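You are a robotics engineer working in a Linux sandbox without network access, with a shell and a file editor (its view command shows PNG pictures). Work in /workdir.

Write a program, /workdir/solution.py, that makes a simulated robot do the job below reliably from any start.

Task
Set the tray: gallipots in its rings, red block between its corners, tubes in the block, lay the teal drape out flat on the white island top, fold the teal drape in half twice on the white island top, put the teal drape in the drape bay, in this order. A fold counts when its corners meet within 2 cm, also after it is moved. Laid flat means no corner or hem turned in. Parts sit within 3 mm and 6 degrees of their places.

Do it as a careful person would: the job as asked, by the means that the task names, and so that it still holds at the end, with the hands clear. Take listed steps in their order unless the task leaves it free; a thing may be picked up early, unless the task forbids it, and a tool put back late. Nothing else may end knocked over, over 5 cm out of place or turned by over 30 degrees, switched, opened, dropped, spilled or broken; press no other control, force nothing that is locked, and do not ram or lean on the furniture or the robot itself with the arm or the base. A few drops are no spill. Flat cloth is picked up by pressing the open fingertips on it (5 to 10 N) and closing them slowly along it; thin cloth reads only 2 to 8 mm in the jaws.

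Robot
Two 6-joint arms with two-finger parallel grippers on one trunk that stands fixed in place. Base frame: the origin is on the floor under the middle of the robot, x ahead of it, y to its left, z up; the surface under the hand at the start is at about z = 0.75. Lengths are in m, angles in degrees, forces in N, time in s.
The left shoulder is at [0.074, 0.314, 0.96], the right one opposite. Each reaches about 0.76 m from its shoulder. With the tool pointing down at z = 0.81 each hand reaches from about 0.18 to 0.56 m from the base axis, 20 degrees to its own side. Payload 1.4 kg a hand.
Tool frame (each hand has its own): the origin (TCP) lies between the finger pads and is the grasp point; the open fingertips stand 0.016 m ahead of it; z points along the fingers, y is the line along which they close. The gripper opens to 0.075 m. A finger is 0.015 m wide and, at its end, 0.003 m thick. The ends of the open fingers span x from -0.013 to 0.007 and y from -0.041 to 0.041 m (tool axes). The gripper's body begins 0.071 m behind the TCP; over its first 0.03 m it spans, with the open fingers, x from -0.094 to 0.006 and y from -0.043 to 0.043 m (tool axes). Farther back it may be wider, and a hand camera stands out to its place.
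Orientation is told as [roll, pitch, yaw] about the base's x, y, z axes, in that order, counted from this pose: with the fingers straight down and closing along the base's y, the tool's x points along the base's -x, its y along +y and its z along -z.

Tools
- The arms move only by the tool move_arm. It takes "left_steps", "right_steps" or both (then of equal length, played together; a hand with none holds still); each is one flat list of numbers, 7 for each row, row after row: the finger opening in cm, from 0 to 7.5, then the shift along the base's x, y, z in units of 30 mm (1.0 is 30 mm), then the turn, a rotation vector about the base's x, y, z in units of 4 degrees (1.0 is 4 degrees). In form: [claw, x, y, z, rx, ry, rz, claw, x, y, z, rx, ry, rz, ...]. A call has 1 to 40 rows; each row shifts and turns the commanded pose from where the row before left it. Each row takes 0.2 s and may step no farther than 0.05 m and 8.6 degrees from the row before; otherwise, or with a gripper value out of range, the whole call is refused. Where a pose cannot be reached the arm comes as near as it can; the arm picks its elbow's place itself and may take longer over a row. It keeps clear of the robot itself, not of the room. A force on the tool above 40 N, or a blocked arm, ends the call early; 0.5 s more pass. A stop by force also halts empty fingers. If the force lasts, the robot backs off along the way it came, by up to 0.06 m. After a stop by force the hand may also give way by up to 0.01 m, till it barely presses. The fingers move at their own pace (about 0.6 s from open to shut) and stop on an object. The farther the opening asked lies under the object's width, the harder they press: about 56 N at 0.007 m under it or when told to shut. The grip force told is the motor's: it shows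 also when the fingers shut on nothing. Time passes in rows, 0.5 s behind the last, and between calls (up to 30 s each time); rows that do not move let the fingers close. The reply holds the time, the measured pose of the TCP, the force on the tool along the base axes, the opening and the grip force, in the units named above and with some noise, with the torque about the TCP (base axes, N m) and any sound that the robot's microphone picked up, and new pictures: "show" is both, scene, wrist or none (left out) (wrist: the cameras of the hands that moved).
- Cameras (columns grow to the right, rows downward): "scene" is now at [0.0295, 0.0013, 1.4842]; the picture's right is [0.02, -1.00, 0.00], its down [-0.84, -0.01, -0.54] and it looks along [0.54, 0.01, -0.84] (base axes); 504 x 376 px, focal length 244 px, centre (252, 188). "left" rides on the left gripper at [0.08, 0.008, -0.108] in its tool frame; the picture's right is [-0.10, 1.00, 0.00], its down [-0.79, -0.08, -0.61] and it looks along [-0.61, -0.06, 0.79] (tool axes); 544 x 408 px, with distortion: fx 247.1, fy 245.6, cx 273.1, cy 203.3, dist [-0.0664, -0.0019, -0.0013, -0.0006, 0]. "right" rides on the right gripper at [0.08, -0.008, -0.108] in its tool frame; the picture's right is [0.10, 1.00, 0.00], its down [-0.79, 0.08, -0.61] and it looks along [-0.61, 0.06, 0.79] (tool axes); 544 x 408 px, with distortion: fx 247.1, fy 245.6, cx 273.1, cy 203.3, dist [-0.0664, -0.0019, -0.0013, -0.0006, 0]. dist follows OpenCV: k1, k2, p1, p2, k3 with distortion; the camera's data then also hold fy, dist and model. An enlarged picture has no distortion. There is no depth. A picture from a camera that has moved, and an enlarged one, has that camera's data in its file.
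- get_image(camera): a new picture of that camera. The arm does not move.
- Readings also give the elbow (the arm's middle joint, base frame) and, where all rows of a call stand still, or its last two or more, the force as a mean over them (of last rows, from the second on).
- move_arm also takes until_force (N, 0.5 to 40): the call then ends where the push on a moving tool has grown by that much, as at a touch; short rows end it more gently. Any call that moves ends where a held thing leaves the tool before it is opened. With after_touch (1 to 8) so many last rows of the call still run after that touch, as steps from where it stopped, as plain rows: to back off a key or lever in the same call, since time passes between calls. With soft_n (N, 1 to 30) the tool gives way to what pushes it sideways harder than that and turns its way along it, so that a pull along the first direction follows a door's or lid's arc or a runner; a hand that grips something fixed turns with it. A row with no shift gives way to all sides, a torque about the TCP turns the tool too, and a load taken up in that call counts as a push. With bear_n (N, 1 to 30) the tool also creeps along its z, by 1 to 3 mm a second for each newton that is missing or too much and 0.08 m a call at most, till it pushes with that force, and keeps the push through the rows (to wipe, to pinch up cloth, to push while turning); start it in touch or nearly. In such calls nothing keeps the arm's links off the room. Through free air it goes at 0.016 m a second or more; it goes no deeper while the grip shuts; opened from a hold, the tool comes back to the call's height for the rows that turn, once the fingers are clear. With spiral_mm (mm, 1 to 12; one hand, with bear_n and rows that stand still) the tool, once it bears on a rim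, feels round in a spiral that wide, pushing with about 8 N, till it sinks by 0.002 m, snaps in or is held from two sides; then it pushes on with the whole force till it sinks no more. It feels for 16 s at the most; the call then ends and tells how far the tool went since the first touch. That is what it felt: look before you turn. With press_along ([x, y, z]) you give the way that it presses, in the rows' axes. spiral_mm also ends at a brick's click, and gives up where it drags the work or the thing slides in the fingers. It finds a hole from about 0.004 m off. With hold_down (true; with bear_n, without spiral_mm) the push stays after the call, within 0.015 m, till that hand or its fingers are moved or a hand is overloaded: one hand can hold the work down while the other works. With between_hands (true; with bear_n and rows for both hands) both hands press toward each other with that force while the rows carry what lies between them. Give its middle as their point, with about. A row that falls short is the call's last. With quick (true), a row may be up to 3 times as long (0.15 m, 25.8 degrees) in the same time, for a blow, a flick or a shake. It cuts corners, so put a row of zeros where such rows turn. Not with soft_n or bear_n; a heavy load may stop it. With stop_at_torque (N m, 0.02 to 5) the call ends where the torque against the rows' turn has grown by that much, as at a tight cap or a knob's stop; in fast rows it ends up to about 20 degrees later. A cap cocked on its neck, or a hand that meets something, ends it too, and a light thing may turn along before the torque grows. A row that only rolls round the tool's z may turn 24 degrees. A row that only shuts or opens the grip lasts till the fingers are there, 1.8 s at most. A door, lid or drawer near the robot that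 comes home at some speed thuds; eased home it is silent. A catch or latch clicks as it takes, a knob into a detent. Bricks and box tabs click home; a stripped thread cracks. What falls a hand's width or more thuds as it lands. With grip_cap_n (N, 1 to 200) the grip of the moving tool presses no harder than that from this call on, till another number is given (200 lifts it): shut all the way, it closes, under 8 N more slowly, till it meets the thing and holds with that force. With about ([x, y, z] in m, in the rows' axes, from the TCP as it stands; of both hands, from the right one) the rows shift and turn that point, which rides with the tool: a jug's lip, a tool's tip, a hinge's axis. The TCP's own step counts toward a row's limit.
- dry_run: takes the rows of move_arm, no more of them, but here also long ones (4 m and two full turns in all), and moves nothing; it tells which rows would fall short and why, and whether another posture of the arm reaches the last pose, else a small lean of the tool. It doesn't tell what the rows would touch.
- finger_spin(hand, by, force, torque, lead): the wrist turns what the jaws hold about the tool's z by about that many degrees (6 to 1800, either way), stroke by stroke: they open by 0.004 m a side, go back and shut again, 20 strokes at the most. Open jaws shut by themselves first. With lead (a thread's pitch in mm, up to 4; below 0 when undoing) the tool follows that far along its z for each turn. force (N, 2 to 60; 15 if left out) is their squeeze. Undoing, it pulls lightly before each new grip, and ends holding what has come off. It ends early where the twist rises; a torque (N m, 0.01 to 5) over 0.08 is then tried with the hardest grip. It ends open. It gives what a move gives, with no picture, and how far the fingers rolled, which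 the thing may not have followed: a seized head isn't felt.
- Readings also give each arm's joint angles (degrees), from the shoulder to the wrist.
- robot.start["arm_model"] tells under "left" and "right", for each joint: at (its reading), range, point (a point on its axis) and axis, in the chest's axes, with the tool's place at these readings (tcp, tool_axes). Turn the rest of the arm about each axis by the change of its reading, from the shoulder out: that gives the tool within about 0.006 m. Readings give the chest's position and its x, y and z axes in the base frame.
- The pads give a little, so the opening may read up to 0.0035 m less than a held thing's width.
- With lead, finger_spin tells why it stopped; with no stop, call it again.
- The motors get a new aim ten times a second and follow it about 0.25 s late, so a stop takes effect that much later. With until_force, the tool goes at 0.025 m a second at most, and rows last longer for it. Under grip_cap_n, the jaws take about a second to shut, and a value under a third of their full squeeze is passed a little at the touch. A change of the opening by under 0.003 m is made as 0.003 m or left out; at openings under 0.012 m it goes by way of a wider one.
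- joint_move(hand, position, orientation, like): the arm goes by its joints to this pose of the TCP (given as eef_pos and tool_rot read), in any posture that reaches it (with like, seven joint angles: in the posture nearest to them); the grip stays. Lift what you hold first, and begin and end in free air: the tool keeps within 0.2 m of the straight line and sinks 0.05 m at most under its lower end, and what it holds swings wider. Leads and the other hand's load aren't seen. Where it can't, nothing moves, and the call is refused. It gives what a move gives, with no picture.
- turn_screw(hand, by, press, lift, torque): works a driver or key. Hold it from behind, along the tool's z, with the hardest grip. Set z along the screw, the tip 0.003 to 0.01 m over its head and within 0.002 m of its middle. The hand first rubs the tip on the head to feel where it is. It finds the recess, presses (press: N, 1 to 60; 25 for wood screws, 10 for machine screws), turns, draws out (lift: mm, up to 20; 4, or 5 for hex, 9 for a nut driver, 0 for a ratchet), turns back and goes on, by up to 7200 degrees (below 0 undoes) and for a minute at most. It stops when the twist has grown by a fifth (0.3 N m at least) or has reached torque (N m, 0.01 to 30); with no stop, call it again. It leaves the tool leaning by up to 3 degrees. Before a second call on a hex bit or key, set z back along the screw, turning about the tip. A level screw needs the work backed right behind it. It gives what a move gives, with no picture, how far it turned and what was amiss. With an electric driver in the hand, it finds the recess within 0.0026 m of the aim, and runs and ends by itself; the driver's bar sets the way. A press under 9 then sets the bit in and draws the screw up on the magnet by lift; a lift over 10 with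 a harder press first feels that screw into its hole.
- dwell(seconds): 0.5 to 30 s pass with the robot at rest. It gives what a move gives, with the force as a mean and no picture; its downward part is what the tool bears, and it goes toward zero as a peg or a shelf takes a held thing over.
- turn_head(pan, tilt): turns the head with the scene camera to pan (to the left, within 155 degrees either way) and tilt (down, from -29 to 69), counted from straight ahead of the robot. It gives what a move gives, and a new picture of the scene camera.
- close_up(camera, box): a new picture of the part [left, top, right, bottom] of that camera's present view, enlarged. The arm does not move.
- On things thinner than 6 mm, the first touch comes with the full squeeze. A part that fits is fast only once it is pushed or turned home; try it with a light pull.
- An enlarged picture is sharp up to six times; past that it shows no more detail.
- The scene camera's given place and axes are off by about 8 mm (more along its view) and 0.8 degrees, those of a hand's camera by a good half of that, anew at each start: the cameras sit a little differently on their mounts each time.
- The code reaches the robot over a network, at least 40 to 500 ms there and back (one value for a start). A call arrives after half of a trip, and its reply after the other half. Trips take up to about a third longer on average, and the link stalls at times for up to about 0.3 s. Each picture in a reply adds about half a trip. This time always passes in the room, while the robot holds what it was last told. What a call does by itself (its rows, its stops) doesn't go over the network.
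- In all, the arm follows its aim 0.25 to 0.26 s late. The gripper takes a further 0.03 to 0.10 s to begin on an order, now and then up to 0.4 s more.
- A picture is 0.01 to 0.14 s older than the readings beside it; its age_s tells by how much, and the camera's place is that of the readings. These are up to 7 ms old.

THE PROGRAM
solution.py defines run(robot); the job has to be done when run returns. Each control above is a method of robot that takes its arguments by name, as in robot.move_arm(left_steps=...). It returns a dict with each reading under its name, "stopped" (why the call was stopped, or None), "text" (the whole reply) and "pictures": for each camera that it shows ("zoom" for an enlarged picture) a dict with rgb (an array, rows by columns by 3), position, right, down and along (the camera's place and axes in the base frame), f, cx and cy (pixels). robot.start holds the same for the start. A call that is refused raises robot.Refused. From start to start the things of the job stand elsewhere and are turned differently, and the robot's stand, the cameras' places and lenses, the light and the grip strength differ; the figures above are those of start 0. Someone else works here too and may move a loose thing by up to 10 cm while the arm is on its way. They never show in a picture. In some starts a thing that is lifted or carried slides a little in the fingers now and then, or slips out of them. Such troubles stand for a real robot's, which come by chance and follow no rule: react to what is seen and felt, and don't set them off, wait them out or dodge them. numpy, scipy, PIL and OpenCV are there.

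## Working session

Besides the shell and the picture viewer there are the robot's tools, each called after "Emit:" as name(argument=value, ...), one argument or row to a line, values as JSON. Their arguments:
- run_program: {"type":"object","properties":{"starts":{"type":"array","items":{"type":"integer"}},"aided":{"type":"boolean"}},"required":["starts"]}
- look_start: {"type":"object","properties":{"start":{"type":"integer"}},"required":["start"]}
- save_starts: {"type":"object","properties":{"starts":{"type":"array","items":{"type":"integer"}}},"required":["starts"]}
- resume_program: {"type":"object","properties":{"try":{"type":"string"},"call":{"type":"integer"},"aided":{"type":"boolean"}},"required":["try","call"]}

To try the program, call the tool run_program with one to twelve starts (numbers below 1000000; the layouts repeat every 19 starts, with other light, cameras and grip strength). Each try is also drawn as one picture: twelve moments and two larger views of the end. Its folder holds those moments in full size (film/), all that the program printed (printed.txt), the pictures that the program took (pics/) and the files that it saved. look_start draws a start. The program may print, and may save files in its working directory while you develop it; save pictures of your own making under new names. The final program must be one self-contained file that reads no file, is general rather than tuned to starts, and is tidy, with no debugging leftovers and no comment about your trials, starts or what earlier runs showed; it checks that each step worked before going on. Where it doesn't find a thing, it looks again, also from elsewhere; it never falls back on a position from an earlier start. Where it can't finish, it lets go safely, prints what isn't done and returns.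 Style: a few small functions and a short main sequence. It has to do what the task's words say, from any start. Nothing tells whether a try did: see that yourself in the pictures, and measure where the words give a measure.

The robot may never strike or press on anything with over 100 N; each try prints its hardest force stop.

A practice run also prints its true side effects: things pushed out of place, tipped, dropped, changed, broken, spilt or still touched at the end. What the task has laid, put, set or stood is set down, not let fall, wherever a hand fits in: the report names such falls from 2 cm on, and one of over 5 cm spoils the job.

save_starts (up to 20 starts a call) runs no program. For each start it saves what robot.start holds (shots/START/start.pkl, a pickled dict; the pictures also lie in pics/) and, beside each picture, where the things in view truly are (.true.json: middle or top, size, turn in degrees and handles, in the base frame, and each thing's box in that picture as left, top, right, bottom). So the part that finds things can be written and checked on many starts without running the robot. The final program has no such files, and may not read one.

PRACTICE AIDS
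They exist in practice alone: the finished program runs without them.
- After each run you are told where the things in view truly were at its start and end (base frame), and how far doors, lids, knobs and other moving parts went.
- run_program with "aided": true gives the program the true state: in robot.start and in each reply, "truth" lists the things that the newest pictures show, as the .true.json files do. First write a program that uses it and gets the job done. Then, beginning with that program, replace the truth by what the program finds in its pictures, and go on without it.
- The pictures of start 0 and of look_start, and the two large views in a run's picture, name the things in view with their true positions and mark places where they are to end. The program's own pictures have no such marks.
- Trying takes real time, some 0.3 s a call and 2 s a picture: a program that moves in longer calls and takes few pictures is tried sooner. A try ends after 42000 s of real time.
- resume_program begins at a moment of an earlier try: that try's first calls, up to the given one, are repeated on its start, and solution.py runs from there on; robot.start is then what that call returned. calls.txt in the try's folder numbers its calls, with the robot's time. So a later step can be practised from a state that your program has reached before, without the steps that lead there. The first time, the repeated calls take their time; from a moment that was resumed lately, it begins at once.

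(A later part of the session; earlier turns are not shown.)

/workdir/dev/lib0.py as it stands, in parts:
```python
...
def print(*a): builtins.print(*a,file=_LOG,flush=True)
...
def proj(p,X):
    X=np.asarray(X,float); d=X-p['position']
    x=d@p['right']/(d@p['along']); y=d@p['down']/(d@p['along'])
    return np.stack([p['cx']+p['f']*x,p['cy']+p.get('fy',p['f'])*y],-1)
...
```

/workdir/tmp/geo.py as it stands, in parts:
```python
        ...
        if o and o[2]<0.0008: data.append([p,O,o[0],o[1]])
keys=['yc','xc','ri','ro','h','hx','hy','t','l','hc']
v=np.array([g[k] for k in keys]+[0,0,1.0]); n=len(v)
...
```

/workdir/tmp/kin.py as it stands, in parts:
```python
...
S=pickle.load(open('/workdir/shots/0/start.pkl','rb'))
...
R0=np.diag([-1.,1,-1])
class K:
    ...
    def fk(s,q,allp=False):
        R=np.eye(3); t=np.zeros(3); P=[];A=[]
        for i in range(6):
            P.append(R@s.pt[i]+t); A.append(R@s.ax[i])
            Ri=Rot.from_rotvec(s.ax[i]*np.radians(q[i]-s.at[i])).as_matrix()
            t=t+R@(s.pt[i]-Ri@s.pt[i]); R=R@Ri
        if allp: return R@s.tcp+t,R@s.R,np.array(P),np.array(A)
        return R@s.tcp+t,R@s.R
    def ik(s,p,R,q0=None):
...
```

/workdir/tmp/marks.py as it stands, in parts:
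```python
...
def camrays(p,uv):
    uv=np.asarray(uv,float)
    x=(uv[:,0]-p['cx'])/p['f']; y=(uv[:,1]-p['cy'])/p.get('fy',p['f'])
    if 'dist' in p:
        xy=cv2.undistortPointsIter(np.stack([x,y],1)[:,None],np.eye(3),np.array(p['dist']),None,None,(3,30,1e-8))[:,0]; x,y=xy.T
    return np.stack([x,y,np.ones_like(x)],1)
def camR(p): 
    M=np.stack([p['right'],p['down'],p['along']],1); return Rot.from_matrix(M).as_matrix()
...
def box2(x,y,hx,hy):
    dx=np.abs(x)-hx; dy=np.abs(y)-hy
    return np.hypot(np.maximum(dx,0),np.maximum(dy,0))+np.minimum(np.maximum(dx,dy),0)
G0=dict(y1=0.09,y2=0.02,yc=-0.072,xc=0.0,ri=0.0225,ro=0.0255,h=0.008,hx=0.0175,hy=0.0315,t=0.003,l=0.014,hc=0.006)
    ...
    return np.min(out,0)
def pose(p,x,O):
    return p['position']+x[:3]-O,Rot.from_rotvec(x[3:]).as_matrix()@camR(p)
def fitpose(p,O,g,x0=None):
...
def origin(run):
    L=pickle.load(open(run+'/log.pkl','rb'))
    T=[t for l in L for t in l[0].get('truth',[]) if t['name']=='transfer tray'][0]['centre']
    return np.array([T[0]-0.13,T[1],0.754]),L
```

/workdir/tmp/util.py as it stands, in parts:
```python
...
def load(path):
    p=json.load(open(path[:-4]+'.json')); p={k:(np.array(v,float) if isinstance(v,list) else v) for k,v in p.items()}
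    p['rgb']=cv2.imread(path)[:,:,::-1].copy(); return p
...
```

```bash
cd /workdir; time python3 tmp/geo.py
```

```text
{'yc': -71.26, 'xc': -0.76, 'ri': 20.96, 'ro': 25.02, 'h': 4.81, 'hx': 17.84, 'hy': 32.01, 't': 1.33, 'l': 13.38, 'hc': 7.04} 0.0 0.0 1.0 0.00017447103739896656
[-9.1 -3.8 -4.1] [ 1.5 -2.6  2.3]
[-10.2  -4.6  -5.5] [ 1.3 -2.9  2.5]
[-9.9 -4.9 -3.8] [ 1.7 -2.7  2. ]
[-8.9  8.4 -5.8] [-0.7 -2.7 -4.2]
[-9.6  7.4 -4.9] [ 0.  -2.6 -4.2]
[5.  4.6 4.6] [ 1.4 -1.9 -3.4]
[-7.2  5.6 -8. ] [ 5.  -1.5  0.8]
[-0.7  9.5  1.6] [3.2 1.6 0.4]
[-3.7  4.5 -6.3] [ 4.9 -0.8  0.5]
{'yc': -71.3, 'xc': -0.86, 'ri': 20.95, 'ro': 25.0, 'h': 4.77, 'hx': 17.88, 'hy': 31.81, 't': 1.2, 'l': 13.36, 'hc': 7.45} -0.058970490263048445 0.29613785017143696 0.996728832926062 0.00016557728568037354
[-9.2 -3.8 -3.7] [ 1.6 -2.5  2.3]
[-10.   -4.9  -5.2] [ 1.4 -2.7  2.5]
[-8.4 -4.9 -3.3] [ 1.7 -2.2  2. ]
[-7.9  9.1 -4.9] [-0.8 -2.3 -4.3]
[-9.6  7.9 -4.3] [-0.  -2.4 -4.2]
[ 1.9  6.  -0.8] [ 0.8 -3.3 -3.7]
[-6.2  5.7 -6.9] [ 5.1 -1.1  0.8]
[-0.5 10.5  1.5] [3.1 1.7 0.3]
[-2.8  4.2 -5.5] [ 4.9 -0.5  0.6]
real	0m30.487s
user	0m30.445s
sys	0m0.168s
```

```bash
cd /workdir; cat > tmp/geo2.py <<'E'
from marks import *
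g=dict(G0); g.update(yc=-0.0713,xc=-0.0008,ri=0.021,ro=0.025,h=0.0048,hx=0.0178,hy=0.032,t=0.0015,l=0.0134,hc=0.007)
run='runs/006_start0'; O,L=origin(run)
print(sorted(os.listdir(run+'/pics'))[6:24:2])
p=load(run+'/pics/005_left.png'); o=fitpose(p,O,g); print(o[0],o[2])
out=[]
for n in ('006','007'):
    z=load(run+f'/pics/{n}_zoom.png'); c,R=pose(z,o[0],O)
    q=dict(z,position=c,right=R[:,0],down=R[:,1],along=R[:,2])
    im=np.clip((z['rgb'][:,:,::-1]/255.)**0.6*255,0,255).astype(np.uint8); im=cv2.resize(im,None,fx=1.8,fy=1.8,interpolation=cv2.INTER_CUBIC)
    a=np.linspace(0,6.283,60)
    for y in (0.02,0.09):
      for r in (g['ri'],g['ro']):
        for h in (0,g['h']):
            for u,v in proj(q,np.stack([r*np.cos(a),y+r*np.sin(a),0*a+h],1))*1.8: cv2.circle(im,(int(u),int(v)),1,(0,0,255) if h else (0,255,255),-1)
    for sx in (-1,1):
      for sy in (-1,1):
        for h in (0,g['hc']):
          for dx,dy in ((0,0),(g['t'],g['t']),(g['t'],g['t']-g['l']),(g['t']-g['l'],g['t']),(0,g['t']-g['l']),(g['t']-g['l'],0)):
            u,v=proj(q,[g['xc']+sx*(g['hx']+dx),g['yc']+sy*(g['hy']+dy),h])*1.8; cv2.circle(im,(int(u),int(v)),1,(0,0,255) if h else (0,255,255),-1)
    out.append(im)
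cv2.imwrite('tmp/a.png',np.hstack(out))
E
python3 tmp/geo2.py
```

```text
['005_left.json', '006_zoom.json', '007_zoom.json', '011_left.json', '012_zoom.json', '015_left.json', '017_zoom.json', '020_left.json', '021_zoom.json']
[-0.0082  0.0006  0.0009  0.0081 -0.0154  0.0481] 0.0002617055557520079
```

View /workdir/tmp/a.png

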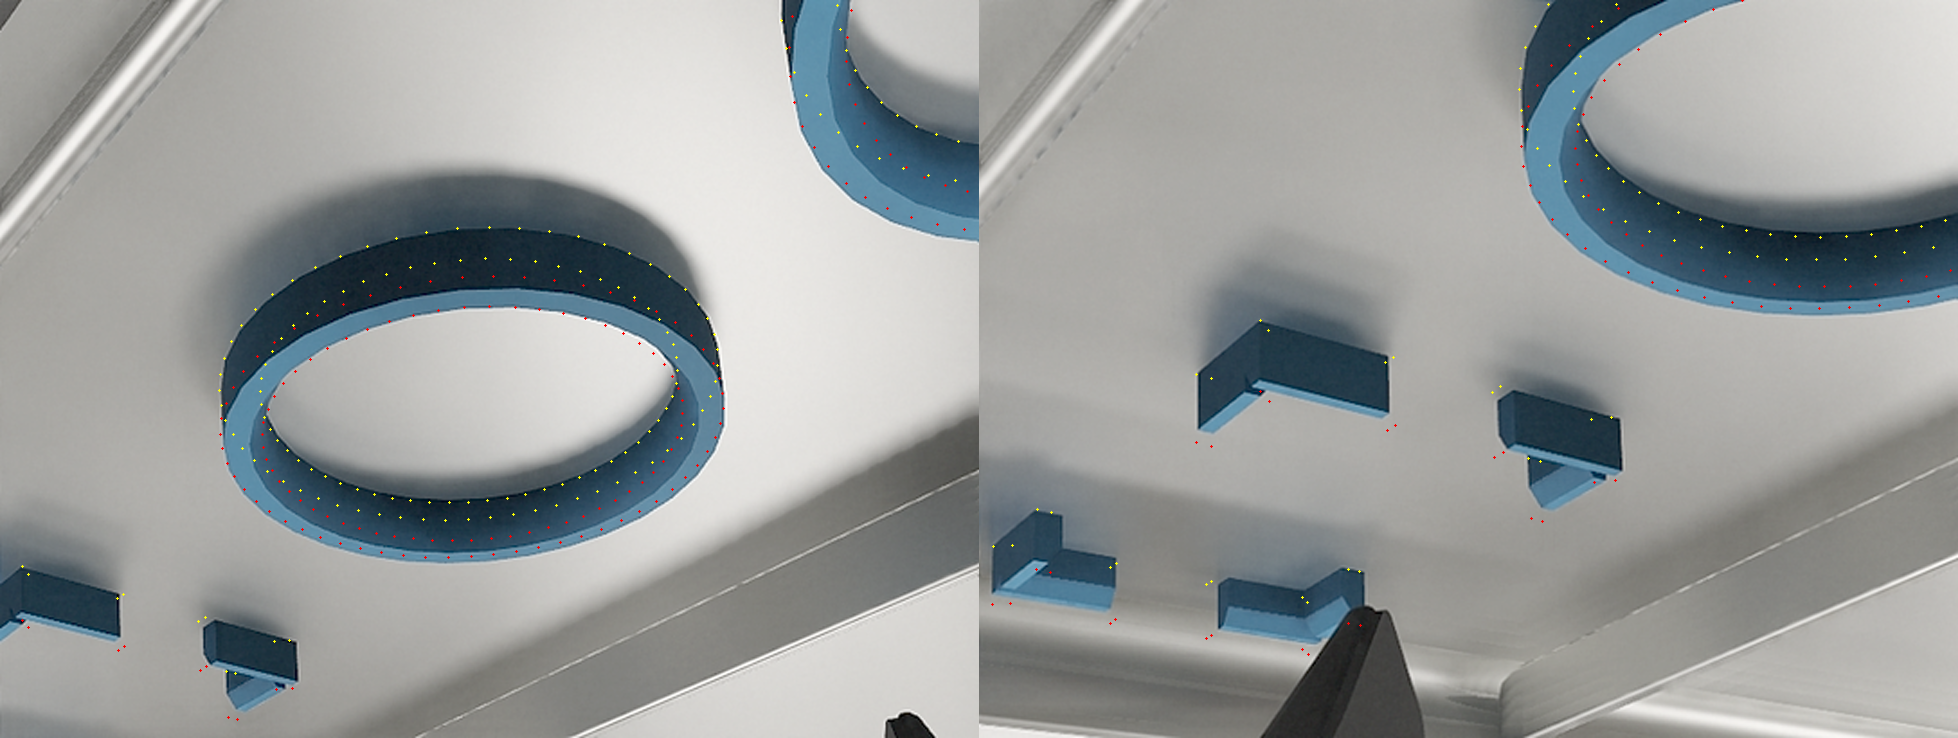

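```bash
cd /workdir; python3 - <<'E'
s=open('tmp/marks.py').read()
a=s.index('G0=dict'); b=s.index('def pose')
s=s[:a]+'''G0=dict(y1=0.09,y2=0.02,yc=-0.072,xc=0.0,ri=0.0215,ro=0.0255,h=0.006,hx=0.0165,hy=0.0305,t=0.003,l=0.013,hc=0.006,cr=0.0015,cc=0.0018)
def sdf(c,D,g):
    out=[]
    for u in np.linspace(0,1,5):
        k=max(0,2*u-1)
        P=c+D*((g['h']*u-c[2])/D[:,2])[:,None]
        r=np.minimum(np.hypot(P[:,0],P[:,1]-g['y1']),np.hypot(P[:,0],P[:,1]-g['y2']))
        d=np.maximum(r-g['ro'],g['ri']+g['cr']*k-r)
        P=c+D*((g['hc']*u-c[2])/D[:,2])[:,None]
        x=np.abs(P[:,0]-g['xc'])-g['hx']-g['t']; y=np.abs(P[:,1]-g['yc'])-g['hy']-g['t']; t=g['t']-g['cc']*k
        e=np.minimum(box2(x+t/2,y+g['l']/2,t/2,g['l']/2),box2(x+g['l']/2,y+t/2,g['l']/2,t/2))
        out.append(np.minimum(d,e))
    return np.min(out,0)
'''+s[b:]
open('tmp/marks.py','w').write(s)
s=open('tmp/geo.py').read()
s=s.replace("'l','hc']","'l','hc','cr','cc']").replace("(10,13)","(12,15)")
s=s.replace("keys=[","""run='runs/006_start0'; O,L=origin(run)
for n,m in (('006_zoom','005'),('007_zoom','005'),('012_zoom','011'),('005_left','005'),('011_left','011')):
    o=fitpose(load(run+f'/pics/{m}_left.png'),O,g); p=load(run+f'/pics/{n}.png'); o=fitpose(p,O,g,o[0]); data.append([p,O,o[0],o[1]])
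import sys
if len(sys.argv)>1: data=data[-5:]
keys=[""")
open('tmp/geo.py','w').write(s)
E
python3 tmp/geo.py 1; python3 tmp/geo.py
```

```text
{'yc': -73.22, 'xc': 0.02, 'ri': 20.83, 'ro': 24.94, 'h': 5.87, 'hx': 16.84, 'hy': 31.05, 't': 3.22, 'l': 13.39, 'hc': 5.81, 'cr': 1.56, 'cc': 1.53} 0.0 0.0 1.0 6.943815027646077e-05
[-8.5  1.5  0.2] [ 0.1 -1.1  2.6]
[-6.2 -2.3 -3.2] [-0.7 -2.5  2.2]
{'yc': -73.28, 'xc': 0.0, 'ri': 20.84, 'ro': 24.94, 'h': 5.88, 'hx': 16.86, 'hy': 31.07, 't': 3.24, 'l': 13.38, 'hc': 5.81, 'cr': 1.57, 'cc': 1.51} 0.2587771189212257 0.240157889374696 0.998995109459967 6.676618554904076e-05
[-8.6  1.5  0.2] [ 0.1 -1.1  2.5]
[-6.4 -2.4 -3. ] [-0.7 -2.4  2.1]
{'yc': -72.59, 'xc': -0.17, 'ri': 20.78, 'ro': 24.99, 'h': 5.49, 'hx': 16.88, 'hy': 30.82, 't': 2.94, 'l': 13.03, 'hc': 5.88, 'cr': 1.25, 'cc': 1.93} 0.0 0.0 1.0 0.00014034551160572312
[-11.   -2.4  -5. ] [ 1.3 -3.1  2.1]
[-13.4  -4.2  -6.3] [ 1.2 -3.6  2.5]
[-6.9 -4.2 -3.3] [ 1.6 -2.   1.9]
[-9.9  7.  -5.6] [-0.4 -2.9 -4.1]
[-13.7   5.7  -6.8] [ 0.4 -3.6 -4. ]
[ 0.4  5.3 -0.8] [ 0.9 -3.7 -3.5]
[-2.   8.9 -4.1] [ 4.4 -0.3  0.6]
[-3.6  8.2  1.6] [3.5 0.9 0.6]
[-3.4  7.2 -5.5] [ 4.4 -0.7  0.3]
[-8.3  1.5  0.5] [ 0.1 -0.9  2.7]
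{'yc': -72.71, 'xc': -0.13, 'ri': 20.77, 'ro': 24.98, 'h': 5.48, 'hx': 16.89, 'hy': 30.86, 't': 2.97, 'l': 13.06, 'hc': 5.89, 'cr': 1.22, 'cc': 2.03} 0.18034011932832392 -0.4383962646482367 0.998394299402879 0.00013827602170830497
[-11.1  -2.   -4.2] [ 1.2 -3.1  2.1]
[-12.6  -4.1  -5.3] [ 1.1 -3.4  2.5]
[-6.2 -3.9 -2.6] [ 1.5 -1.8  1.9]
[-10.3   7.1  -5.3] [-0.4 -3.  -4.1]
[-13.9   6.1  -6.4] [ 0.3 -3.6 -4. ]
[ 0.4  5.8 -1.2] [ 0.7 -3.7 -3.7]
[ 1.4  9.7 -1.5] [4.2 0.4 0.5]
[-4.1  8.7  1.6] [3.4 0.8 0.5]
[-1.6  6.8 -4.2] [ 4.5 -0.3  0.3]
[-8.4  1.8  0.4] [-0.  -1.   2.6]
```

```bash
cd /workdir; python3 - <<'E'
s=open('tmp/marks.py').read()
import re
s=re.sub(r"G0=dict\(.*\)","G0=dict(y1=0.092,y2=0.02,yc=-0.076,xc=0.0,ri=0.02142,ro=0.02565,h=0.006,hx=0.0173,hy=0.0319,t=0.0032,l=0.0137,hc=0.006,cr=0.0016,cc=0.0016)",s)
open('tmp/marks.py','w').write(s)
E
cat > tmp/pnpall.py <<'E'
from marks import *
g=dict(G0); out={}
for run in ('runs/005_start0','runs/005_start9','runs/005_start14'):
    O,L=origin(run)
    for h in ('left','right'):
        fs=sorted(glob.glob(run+f'/pics/*_{h}.png'))[1:]
        ls=[i for i,l in enumerate(L) if 'wrist' in l[2]]; ls=ls[:22] if h=='left' else ls[22:]
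        rec=[]
        for f,i in zip(fs,ls):
            p=load(f); o=fitpose(p,O,g)
            if o is None or o[2]>0.0006: continue
            c,R=pose(p,o[0],np.zeros(3))
            rec.append(dict(f=f,x=o[0],c=c,R=R,c0=p['position'],R0=camR(p),cov=o[3],med=o[2],r=L[i][0],prev=L[i-1][0],cmd=L[i][1][h]))
        out[run,h]=rec
        X=np.array([r['x'] for r in rec]); print(run,h,len(rec),(X.mean(0)[:3]*1000).round(1),np.degrees(X.mean(0)[3:]).round(1),(X.std(0)[:3]*1000).round(1),np.degrees(X.std(0)[3:]).round(1),'sig',np.degrees(np.sqrt(np.median([np.diag(r['cov']) for r in rec],0)))[3:].round(2))
pickle.dump(out,open('tmp/pnp.pkl','wb'))
E
python3 tmp/pnpall.py
cat > tmp/jm.py <<'E'
from marks import *
from kin import K,R0
out=pickle.load(open('tmp/pnp.pkl','rb'))
for (run,h),rec in out.items():
    if len(rec)<8: continue
    k=K(h); O=origin(run)[0]
    for name,cols in (('mount',[]),('offs',list(range(6))),('offs+grav',list(range(9))),('offs+grav+back',list(range(15)))):
        A=[];B=[];U=[];V=[]
        for r in rec:
            q=np.array(r['r'][h+'_joint angles'])[[0,1,3,4,5,6]]; qp=np.array(r['prev'][h+'_joint angles'])[[0,1,3,4,5,6]]
            t,Rt,P,Ax=k.fk(q,True)
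            J=np.vstack([np.cross(Ax,r['c0']-P).T,Ax.T])
            com=[(P[1]+P[2])/2,(P[2]+P[3])/2,P[4],(P[5]*0.6+t*0.4)]; m=[1.5,1.0,0.8,0.8]
            tau=[sum(m[j]*Ax[i]@np.cross(com[j]-P[i],[0,0,-9.8]) for j in range(i-1,4)) for i in (1,2,3)]
            F=np.hstack([J,J[:,1:4]*tau,J*np.sign(q-qp)])[:,cols]
            Mn=np.block([[Rt,np.zeros((3,3))],[np.zeros((3,3)),Rt]])
            sh=np.eye(6)[:,:2]
            F=np.hstack([F,Mn,sh]); W=np.linalg.cholesky(np.linalg.inv(r['cov']+np.diag([0.0003**2]*3+[0.001**2]*3))).T
            A.append(W@F);B.append(W@r['x']);U.append(F);V.append(r['x'])
        n=len(cols); pr=np.diag(1/np.r_[[0.05]*n,[0.004]*3,[0.008]*3,[0.003]*2])
        A=np.vstack(A+[pr]);B=np.r_[np.concatenate(B),np.zeros(n+8)]
        w=np.ones(len(B))
        for it in range(5):
            x=np.linalg.lstsq(A*w[:,None],B*w,rcond=None)[0]; e=A@x-B; w=1/np.sqrt(1+(e/3)**2)
        E=np.array(V)-np.array(U)@x
        tip=np.array([e[:3]+np.cross(e[3:],O-r['c0']) for e,r in zip(E,rec)])
        print(run[-7:],h,name,'chi',np.median(np.abs(e)).round(2),'atmarks',(np.median(np.abs(tip),0)*1480).round(1),'rot',np.degrees(np.median(np.abs(E[:,3:]),0)*1.48).round(2),'|',np.degrees(x[:n]).round(2),(x[n:n+3]*1000).round(1),np.degrees(x[n+3:n+6]).round(1),(x[-2:]*1000).round(1))
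E
python3 tmp/jm.py
```

```text
runs/005_start0 left 22 [-12.7  -0.8   3.2] [ 0.6 -2.5  2.3] [1.7 2.7 1. ] [0.3 0.4 0.2] sig [0.08 0.19 0.04]
runs/005_start0 right 20 [-7.3 -0.6  4.7] [ 1.  -0.  -1.6] [3.2 2.2 2. ] [0.4 0.5 0.3] sig [0.38 0.69 0.18]
runs/005_start9 left 22 [-10.7   9.4   1. ] [-0.3 -3.  -3.9] [4.7 2.  2. ] [0.7 0.7 0.2] sig [0.1  0.31 0.05]
runs/005_start9 right 22 [ 2.9 -5.5  1.7] [-0.5 -2.2  1.6] [2.5 3.  3.6] [0.3 0.2 0.2] sig [0.17 0.35 0.08]
runs/005_start14 left 22 [-4.9 10.7  5.5] [3.6 0.6 0.6] [3.  3.  4.1] [0.5 0.5 0.4] sig [0.12 0.29 0.06]
runs/005_start14 right 22 [-0.7 -3.5  4.5] [ 0.2  1.7 -4.2] [1.8 2.9 2.6] [0.9 0.6 0.4] sig [0.22 0.49 0.12]
_start0 left mount chi 2.1 atmarks [0.9 3.6 0.9] rot [0.52 0.75 0.23] | [] [ 9.1 -7.3 -5.5] [-1.4 -2.3 -1.9] [-0.6  5.3]
_start0 left offs chi 1.07 atmarks [0.6 0.7 0.6] rot [0.23 0.32 0.12] | [ 0.13 -0.03 -0.9  -0.57  1.6   1.95] [ 7.6  0.2 -4.1] [-0.3 -0.7 -0. ] [-9.2  2.5]
_start0 left offs+grav chi 0.71 atmarks [0.4 0.5 0.4] rot [0.23 0.16 0.12] | [ 0.15  0.43  0.91 -0.6   1.56  1.93 -0.1  -0.4   0.66] [ 7.3  1.2 -2. ] [-0.3 -0.8 -0.1] [-10.9   2.2]
_start0 left offs+grav+back chi 0.56 atmarks [0.2 0.4 0.4] rot [0.19 0.16 0.06] | [ 0.18  0.61  0.23 -0.49  1.62  1.98 -0.1  -0.33  0.62 -0.1   0.01  0.02 -0.   -0.05 -0.06] [ 7.6  0.9 -1.5] [-0.3 -0.7 -0.1] [-11.7   2.9]
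_start0 right mount chi 1.13 atmarks [0.7 1.3 1.7] rot [0.28 0.83 0.29] | [] [-1.4  3.8 -3.2] [-1.  -0.5  1.9] [-3.4 -3.5]
_start0 right offs chi 1.0 atmarks [0.9 1.6 1.2] rot [0.35 1.21 0.17] | [-0.33  1.32 -1.06 -0.27 -0.61  1.6 ] [-1.4  1.2 -6.2] [-0.6 -0.4 -0. ] [-5.6 -6.4]
_start0 right offs+grav chi 0.91 atmarks [1.  1.5 1. ] rot [0.33 0.97 0.19] | [-0.26  0.03 -0.26 -0.61 -0.5   1.65  0.07 -0.05  0.44] [-1.5  1.5 -4.5] [-0.6 -0.4 -0. ] [-4.9 -5.7]
_start0 right offs+grav+back chi 0.75 atmarks [1.1 1.8 1.2] rot [0.4  0.99 0.16] | [-0.45 -0.61  0.25 -0.81 -0.65  1.49  0.12 -0.16  0.92 -0.05 -0.12 -0.07 -0.02 -0.1  -0.09] [-1.8  1.6 -2. ] [-0.4 -0.3 -0. ] [-6.5 -5.9]
_start9 left mount chi 2.67 atmarks [1.4 2.  1.8] rot [0.54 1.37 0.24] | [] [10.8 13.7 -4.7] [ 0.6 -1.8  4. ] [ 0.8 -6. ]
_start9 left offs chi 1.16 atmarks [1.1 0.9 0.6] rot [0.28 0.28 0.27] | [-0.07  0.17 -0.68 -1.56  0.14 -4.18] [ 6.6  1.5 -4. ] [-0.1 -0.6  0.1] [-12.1   2. ]
_start9 left offs+grav chi 1.1 atmarks [0.7 1.2 0.5] rot [0.25 0.31 0.29] | [-0.17 -0.87 -0.11 -1.13  0.04 -4.29  0.06 -0.18  0.97] [7.2 1.4 0.7] [-0.2 -0.6  0.1] [-11.9   1.7]
_start9 left offs+grav+back chi 0.88 atmarks [0.4 0.8 0.6] rot [0.26 0.34 0.12] | [-0.43  0.94 -1.56 -1.06 -0.08 -4.5  -0.04 -0.07  0.48 -0.2  -0.01 -0.02 -0.04  0.01 -0.1 ] [ 7.1  1.6 -1. ] [-0.2 -0.7  0.1] [-16.1   2.6]
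_start9 right mount chi 1.34 atmarks [1.1 1.9 2.2] rot [0.39 0.45 0.19] | [] [-0.9 -8.7 -0.1] [ 0.3 -1.5 -2. ] [1.  2.2]
_start9 right offs chi 1.33 atmarks [1.3 1.4 1.4] rot [0.36 0.38 0.2 ] | [-0.25  1.21 -1.21 -0.35  0.39 -2.36] [-2.2 -4.6 -3.3] [ 0.1 -1.   0.1] [-6.2  0. ]
_start9 right offs+grav chi 1.16 atmarks [1.4 1.4 1.1] rot [0.29 0.32 0.21] | [-0.34  0.46  0.74 -0.37  0.33 -2.44  0.05 -0.4   0.85] [-2.1 -4.5 -0.4] [ 0.2 -1.   0.1] [-6.8 -0. ]
_start9 right offs+grav+back chi 0.84 atmarks [1.  1.7 0.9] rot [0.36 0.31 0.12] | [-0.27  0.95  0.07 -0.3   0.4  -2.38  0.03 -0.37  0.9  -0.09 -0.01  0.03  0.01 -0.04 -0.09] [-2.6 -4.2 -0.1] [ 0.2 -0.9  0.1] [-8.3 -2.1]
start14 left mount chi 3.08 atmarks [4.3 2.  3.1] rot [0.64 1.43 0.41] | [] [ 3.2 -8.9 -5.9] [-3.6  0.7  0.1] [-1.6 18.5]
start14 left offs chi 1.54 atmarks [1.3 0.9 0.7] rot [0.37 0.32 0.32] | [ 0.45 -0.16  0.21  2.7   2.93  0.29] [ 7.9  5.2 -6.2] [ 0.1 -0.2 -0.1] [ 9.1 -0.3]
start14 left offs+grav chi 1.38 atmarks [1.  1.3 0.6] rot [0.39 0.43 0.33] | [ 0.22 -1.23 -0.68  3.39  2.72  0.06  0.07  0.    1.15] [8.8 4.7 0.4] [-0.1 -0.3 -0.1] [ 7.7 -0.2]
start14 left offs+grav+back chi 0.97 atmarks [0.7 0.7 0.6] rot [0.41 0.36 0.15] | [ 0.17  0.53 -1.69  3.31  2.77  0.03 -0.04  0.07  0.57 -0.2  -0.04 -0.04 -0.05 -0.01 -0.09] [ 8.5  5.3 -2. ] [-0.  -0.3 -0.1] [3.9 0.9]
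start14 right mount chi 1.12 atmarks [1.  1.5 2.4] rot [0.88 0.39 0.18] | [] [-2.1  2.  -1.3] [-0.   0.6  4.5] [-1.3 -7. ]
start14 right offs chi 1.16 atmarks [1.2 1.9 1.6] rot [0.43 0.52 0.26] | [-0.42  1.13 -0.84  0.75 -0.6   3.84] [-0.  -6.8 -4.9] [ 0.1 -0.1  0.2] [ 0.4 -4.5]
start14 right offs+grav chi 1.06 atmarks [1.5 1.5 1.1] rot [0.47 0.44 0.27] | [-0.52  0.57  1.5   0.73 -0.67  3.74  0.04 -0.46  0.7 ] [-0.  -6.7 -2.6] [ 0.2 -0.1  0.2] [-0.2 -4.3]
start14 right offs+grav+back chi 0.94 atmarks [1.  0.7 1.1] rot [0.46 0.42 0.19] | [-0.42  1.32  0.33  0.82 -0.58  3.86  0.01 -0.36  0.67 -0.1   0.01  0.03 -0.02 -0.07 -0.06] [-0.7 -6.5 -2.7] [ 0.2 -0.   0.2] [-2.1 -6.7]
```

```bash
cd /workdir
cat > tmp/fr.py <<'E'
from marks import *
from kin import K,R0
for run in ('runs/005_start0','runs/005_start9','runs/005_start14'):
    O,L=origin(run)
    for h in ('left','right'):
        k=K(h); E=[];S=[]
        for i in range(1,len(L)):
            q=np.array(L[i][0][h+'_joint angles'])[[0,1,3,4,5,6]]; qp=np.array(L[i-1][0][h+'_joint angles'])[[0,1,3,4,5,6]]
            if np.abs(q-qp).max()<2: continue
            qc,e=k.ik(*L[i][1][h],q)
            if e>1e-3: continue
            E.append(q-qc); S.append(q-qp)
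        E=np.array(E);S=np.array(S)
        print(run,h)
        for nm,m in (('+',S>3),('-',S<-3)): print('  ',nm,' '.join(f'{np.median(E[m[:,j],j]):6.2f}±{E[m[:,j],j].std():.2f}' for j in range(6)))
for h in ('left','right'):
  X=[]
  for i in range(19):
    p=load(f'shots/{i}/pics/000_{h}.png'); s=pickle.load(open(f'shots/{i}/start.pkl','rb'))
    R=Rot.from_euler('xyz',s[h+'_tool_rot'],degrees=True).as_matrix()@R0; t=np.array(s[h+'_eef_pos'])
    X.append(np.r_[R.T@(p['position']-t),R.T@p['along']])
  print(h,np.mean(X,0),np.std(X,0))
  print(proj(p,t+R@[0,0.039,0.016]),proj(p,t+R@[0,-0.039,0.016]))
ims=[cv2.imread(f'shots/{i}/pics/000_{h}.png')[140:220,170:370] for h in ('left','right') for i in range(18)]
cv2.imwrite('tmp/a.png',cv2.resize(np.vstack([np.hstack(ims[r*6:r*6+6]) for r in range(6)]),None,fx=1.3,fy=1.3))
E
python3 tmp/fr.py
```

```text
runs/005_start0 left
   +  -0.27±0.16  -0.37±0.26  -0.57±0.65  -0.43±0.18  -0.30±0.34  -0.42±0.21
   -   0.20±0.23   0.64±0.39   0.42±0.27   0.55±0.23   0.56±0.16   0.48±0.23
runs/005_start0 right
   +  -0.01±0.13  -0.83±0.26  -0.54±0.41  -0.27±0.19  -0.48±0.16  -0.15±0.28
   -   0.47±0.23   0.62±0.63   0.60±0.27   0.67±0.26   0.70±0.48   0.59±0.19
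runs/005_start9 left
   +  -0.19±0.12  -0.58±0.17  -0.54±0.19  -0.38±0.24  -0.29±0.34  -0.32±0.18
   -   0.51±0.28   0.71±0.58   0.54±0.25   0.63±0.26   0.54±0.12   0.46±0.28
runs/005_start9 right
   +  -0.33±0.14  -0.79±0.19  -0.11±0.48  -1.00±0.19  -0.56±0.42  -0.51±0.11
   -   0.18±0.19   0.78±0.26   0.96±0.29   0.16±0.29   0.60±0.29   0.50±0.19
runs/005_start14 left
   +  -0.14±0.14  -0.68±0.15  -0.39±0.18  -0.69±0.25  -0.30±0.33  -0.31±0.22
   -   0.32±0.25   0.42±0.60   1.00±0.28   0.47±0.26   0.46±0.19   0.38±0.25
runs/005_start14 right
   +  -0.26±0.21  -0.81±0.20  -0.08±0.56  -0.91±0.21  -0.50±0.41  -0.36±0.16
   -   0.20±0.17   0.64±0.17   1.06±0.28   0.23±0.40   0.50±0.20   0.29±0.20
left [ 0.0794  0.0072 -0.1084 -0.609  -0.0599  0.7909] [0.0001 0.0001 0.0001 0.0009 0.001  0.0007]
[340.4528 176.4216] [210.7261 187.02  ]
right [ 0.0785 -0.0069 -0.1065 -0.6091  0.0592  0.7909] [0.0002 0.0001 0.0002 0.0008 0.0008 0.0007]
[336.729  187.0587] [205.2577 176.1064]
```

View /workdir/tmp/a.png

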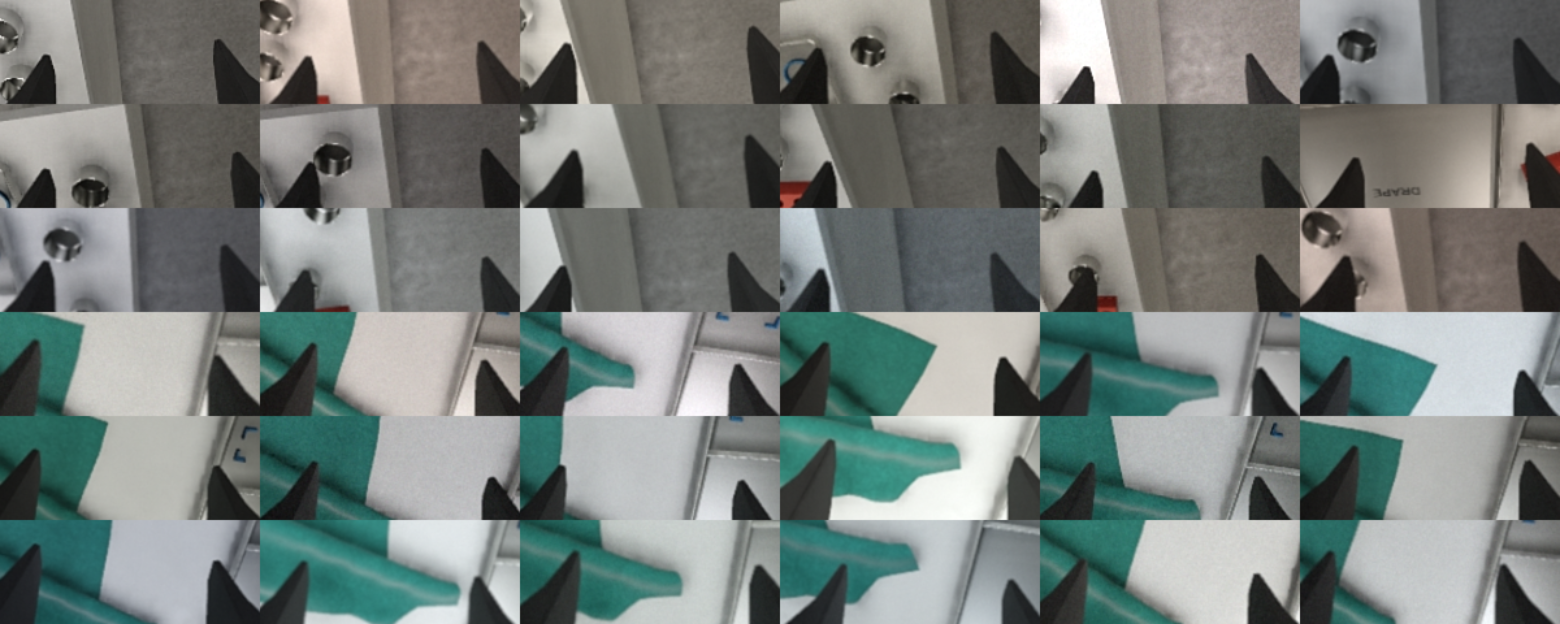

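```bash
cd /workdir; cat > tmp/st.py <<'E'
from marks import *
from kin import K,R0
for run in ('runs/005_start0','runs/005_start9','runs/005_start14'):
    O,L=origin(run)
    for h in ('left','right'):
        k=K(h); E=[];T=[]
        for i in range(1,len(L)):
            r=L[i][0]; q=np.array(r[h+'_joint angles'])[[0,1,3,4,5,6]]
            qc,e=k.ik(*L[i][1][h],q)
            if e>1e-3: continue
            t,Rt,P,Ax=k.fk(q,True); J=np.vstack([np.cross(Ax,t-P).T,Ax.T])
            T.append(J.T@np.r_[r[h+'_contact_force'],r[h+'_torque']]); E.append(np.radians(q-qc))
        E=np.array(E);T=np.array(T)
        o=[]
        for j in range(6):
            a,b=np.polyfit(E[:,j],T[:,j],1); o.append(f'{a:6.1f} {b:5.2f} r{np.corrcoef(E[:,j],T[:,j])[0,1]:.2f}')
        print(run[-7:],h[0],' | '.join(o))
E
python3 tmp/st.py
```

```text
_start0 l   17.2 -0.05 r0.52 |  -12.8  0.06 r-0.40 |   33.2  0.00 r0.59 |  -15.9  0.02 r-0.35 |    1.3 -0.06 r0.06 |    7.0 -0.01 r0.82
_start0 r    5.2  0.01 r0.09 |  -11.5  0.09 r-0.38 |   76.4  0.09 r0.84 |  -42.2  0.57 r-0.41 |    0.2 -0.05 r0.01 |    1.3  0.06 r0.08
_start9 l    4.3  0.04 r0.21 |  -18.8 -0.08 r-0.66 |   65.8 -0.04 r0.88 |  -32.0  0.16 r-0.62 |    8.6 -0.06 r0.47 |    3.3  0.05 r0.21
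_start9 r   28.6  0.06 r0.50 |  -12.0 -0.09 r-0.36 |   43.3 -0.08 r0.54 |   -4.1  0.07 r-0.08 |    0.9 -0.04 r0.06 |    9.8 -0.00 r0.69
start14 l    9.0  0.06 r0.28 |  -16.6 -0.00 r-0.61 |   42.5 -0.05 r0.78 |  -22.7  0.06 r-0.60 |   12.3 -0.06 r0.63 |    3.3  0.05 r0.18
start14 r    6.2 -0.03 r0.17 |  -12.4  0.12 r-0.38 |   70.1  0.04 r0.71 |   -8.9  0.46 r-0.19 |   -2.1 -0.01 r-0.18 |   11.3  0.01 r0.58
```

```bash
cd /workdir; cat > tmp/tips.py <<'E'
from marks import *
from kin import R0
def tips(p,pred):
    g=cv2.GaussianBlur(p['rgb'].max(2).astype(np.float32),(0,0),0.7); out=[]
    for u,v in pred:
        x0,y0=int(u-30),int(v-35); w=cv2.resize(g[y0:y0+80,x0:x0+60],None,fx=4,fy=4,interpolation=cv2.INTER_CUBIC)
        lo=np.percentile(w[-40:],15); hi=np.median(w[:60])
        n,lab=cv2.connectedComponents((w<lo+0.4*(hi-lo)).astype(np.uint8))
        k=np.bincount(lab[-1][lab[-1]>0]).argmax(); ys,xs=np.nonzero(lab==k); t=ys.min()
        out.append([x0+(xs[ys<t+8].mean()+0.5)/4,y0+(t+0.5)/4])
    return np.array(out)
for h in ('left','right'):
  X=[]
  for i in range(19):
    p=load(f'shots/{i}/pics/000_{h}.png'); s=pickle.load(open(f'shots/{i}/start.pkl','rb'))
    R=Rot.from_euler('xyz',s[h+'_tool_rot'],degrees=True).as_matrix()@R0; t=np.array(s[h+'_eef_pos'])
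    uv=tips(p,[proj(p,t+R@[0,y,0.016]) for y in (0.039,-0.039)])
    D=camrays(p,uv)@camR(p).T@R; c=R.T@(p['position']-t)
    # common x,z and y = y0 +- half
    D/=np.linalg.norm(D[:,[0,2]],axis=1,keepdims=True)
    rng=0.0775/(D[0,1]-D[1,1]); P=c+D*rng
    X.append(np.r_[P.mean(0),(P[0]-P[1])[[0,2]]]*1000)
  X=np.array(X); print(h,X.round(1).T,np.median(X,0),X.std(0),sep='\n')
E
python3 tmp/tips.py
```

```text
left
[[ 4.6  4.9 14.1  9.6 -4.  12.5  9.2  4.   8.4  4.1 -0.4  5.8  8.6  4.9  2.1  3.3  5.1  8.9 20.8]
 [-1.3 -0.5  2.7 -3.4 -4.4 -4.   2.8  1.   3.3 -0.7  1.8  3.4  0.2  0.2 -4.  -3.7 -1.9  0.3 -3.4]
 [14.4 12.5  7.8 12.9 16.7  3.  -0.2 11.2 14.  12.1 10.6 12.3  9.5  7.1 14.9 10.6  9.9 12.8 -5.1]
 [ 0.3  0.3  0.6 -0.1 -0.2  0.5  0.3 -0.2  0.2  0.7  0.4  0.   0.4 -0.8  0.1  1.2 -1.3 -0.  -4.9]
 [ 0.2  0.2  0.4 -0.  -0.1  0.3  0.2 -0.1  0.1  0.4  0.3  0.   0.3 -0.5  0.1  0.7 -0.8 -0.  -2.8]]
[ 5.0871 -0.4565 11.2388  0.2461  0.1424]
[5.331  2.608  5.2972 1.2389 0.7198]
right
[[ 11.2  10.5   5.8  21.2   3.4   4.4   9.6  25.9   4.7  15.8  -1.    8.9  12.6   4.7  12.5   0.7  31.4   6.7  20.1]
 [ -2.9   0.4  -0.5  -7.2   1.1   1.   -3.3  -1.4  -0.1   4.3   1.9   4.   -3.2  -0.2   5.6   7.3  -2.3  -7.1  -8. ]
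 [ 12.6  11.2  15.3  -5.8  15.5  12.4  11.  -18.9   7.1  10.   17.8  17.2  13.6  13.5  10.4  16.9 -18.7  18.2  -4.3]
 [  0.   -0.6  -1.5  -0.3  -0.9  -0.5  -0.7   0.8  -0.4   0.5  -0.1  -0.2  -0.5   0.2   0.8  -0.5  -4.7   0.1  -3.2]
 [  0.   -0.3  -0.9  -0.2  -0.5  -0.3  -0.4   0.5  -0.3   0.2  -0.1  -0.1  -0.3   0.1   0.5  -0.3  -2.5   0.1  -1.8]]
[ 9.636  -0.1678 12.359  -0.4393 -0.2848]
[ 8.3806  4.1167 11.1961  1.2869  0.7105]
```

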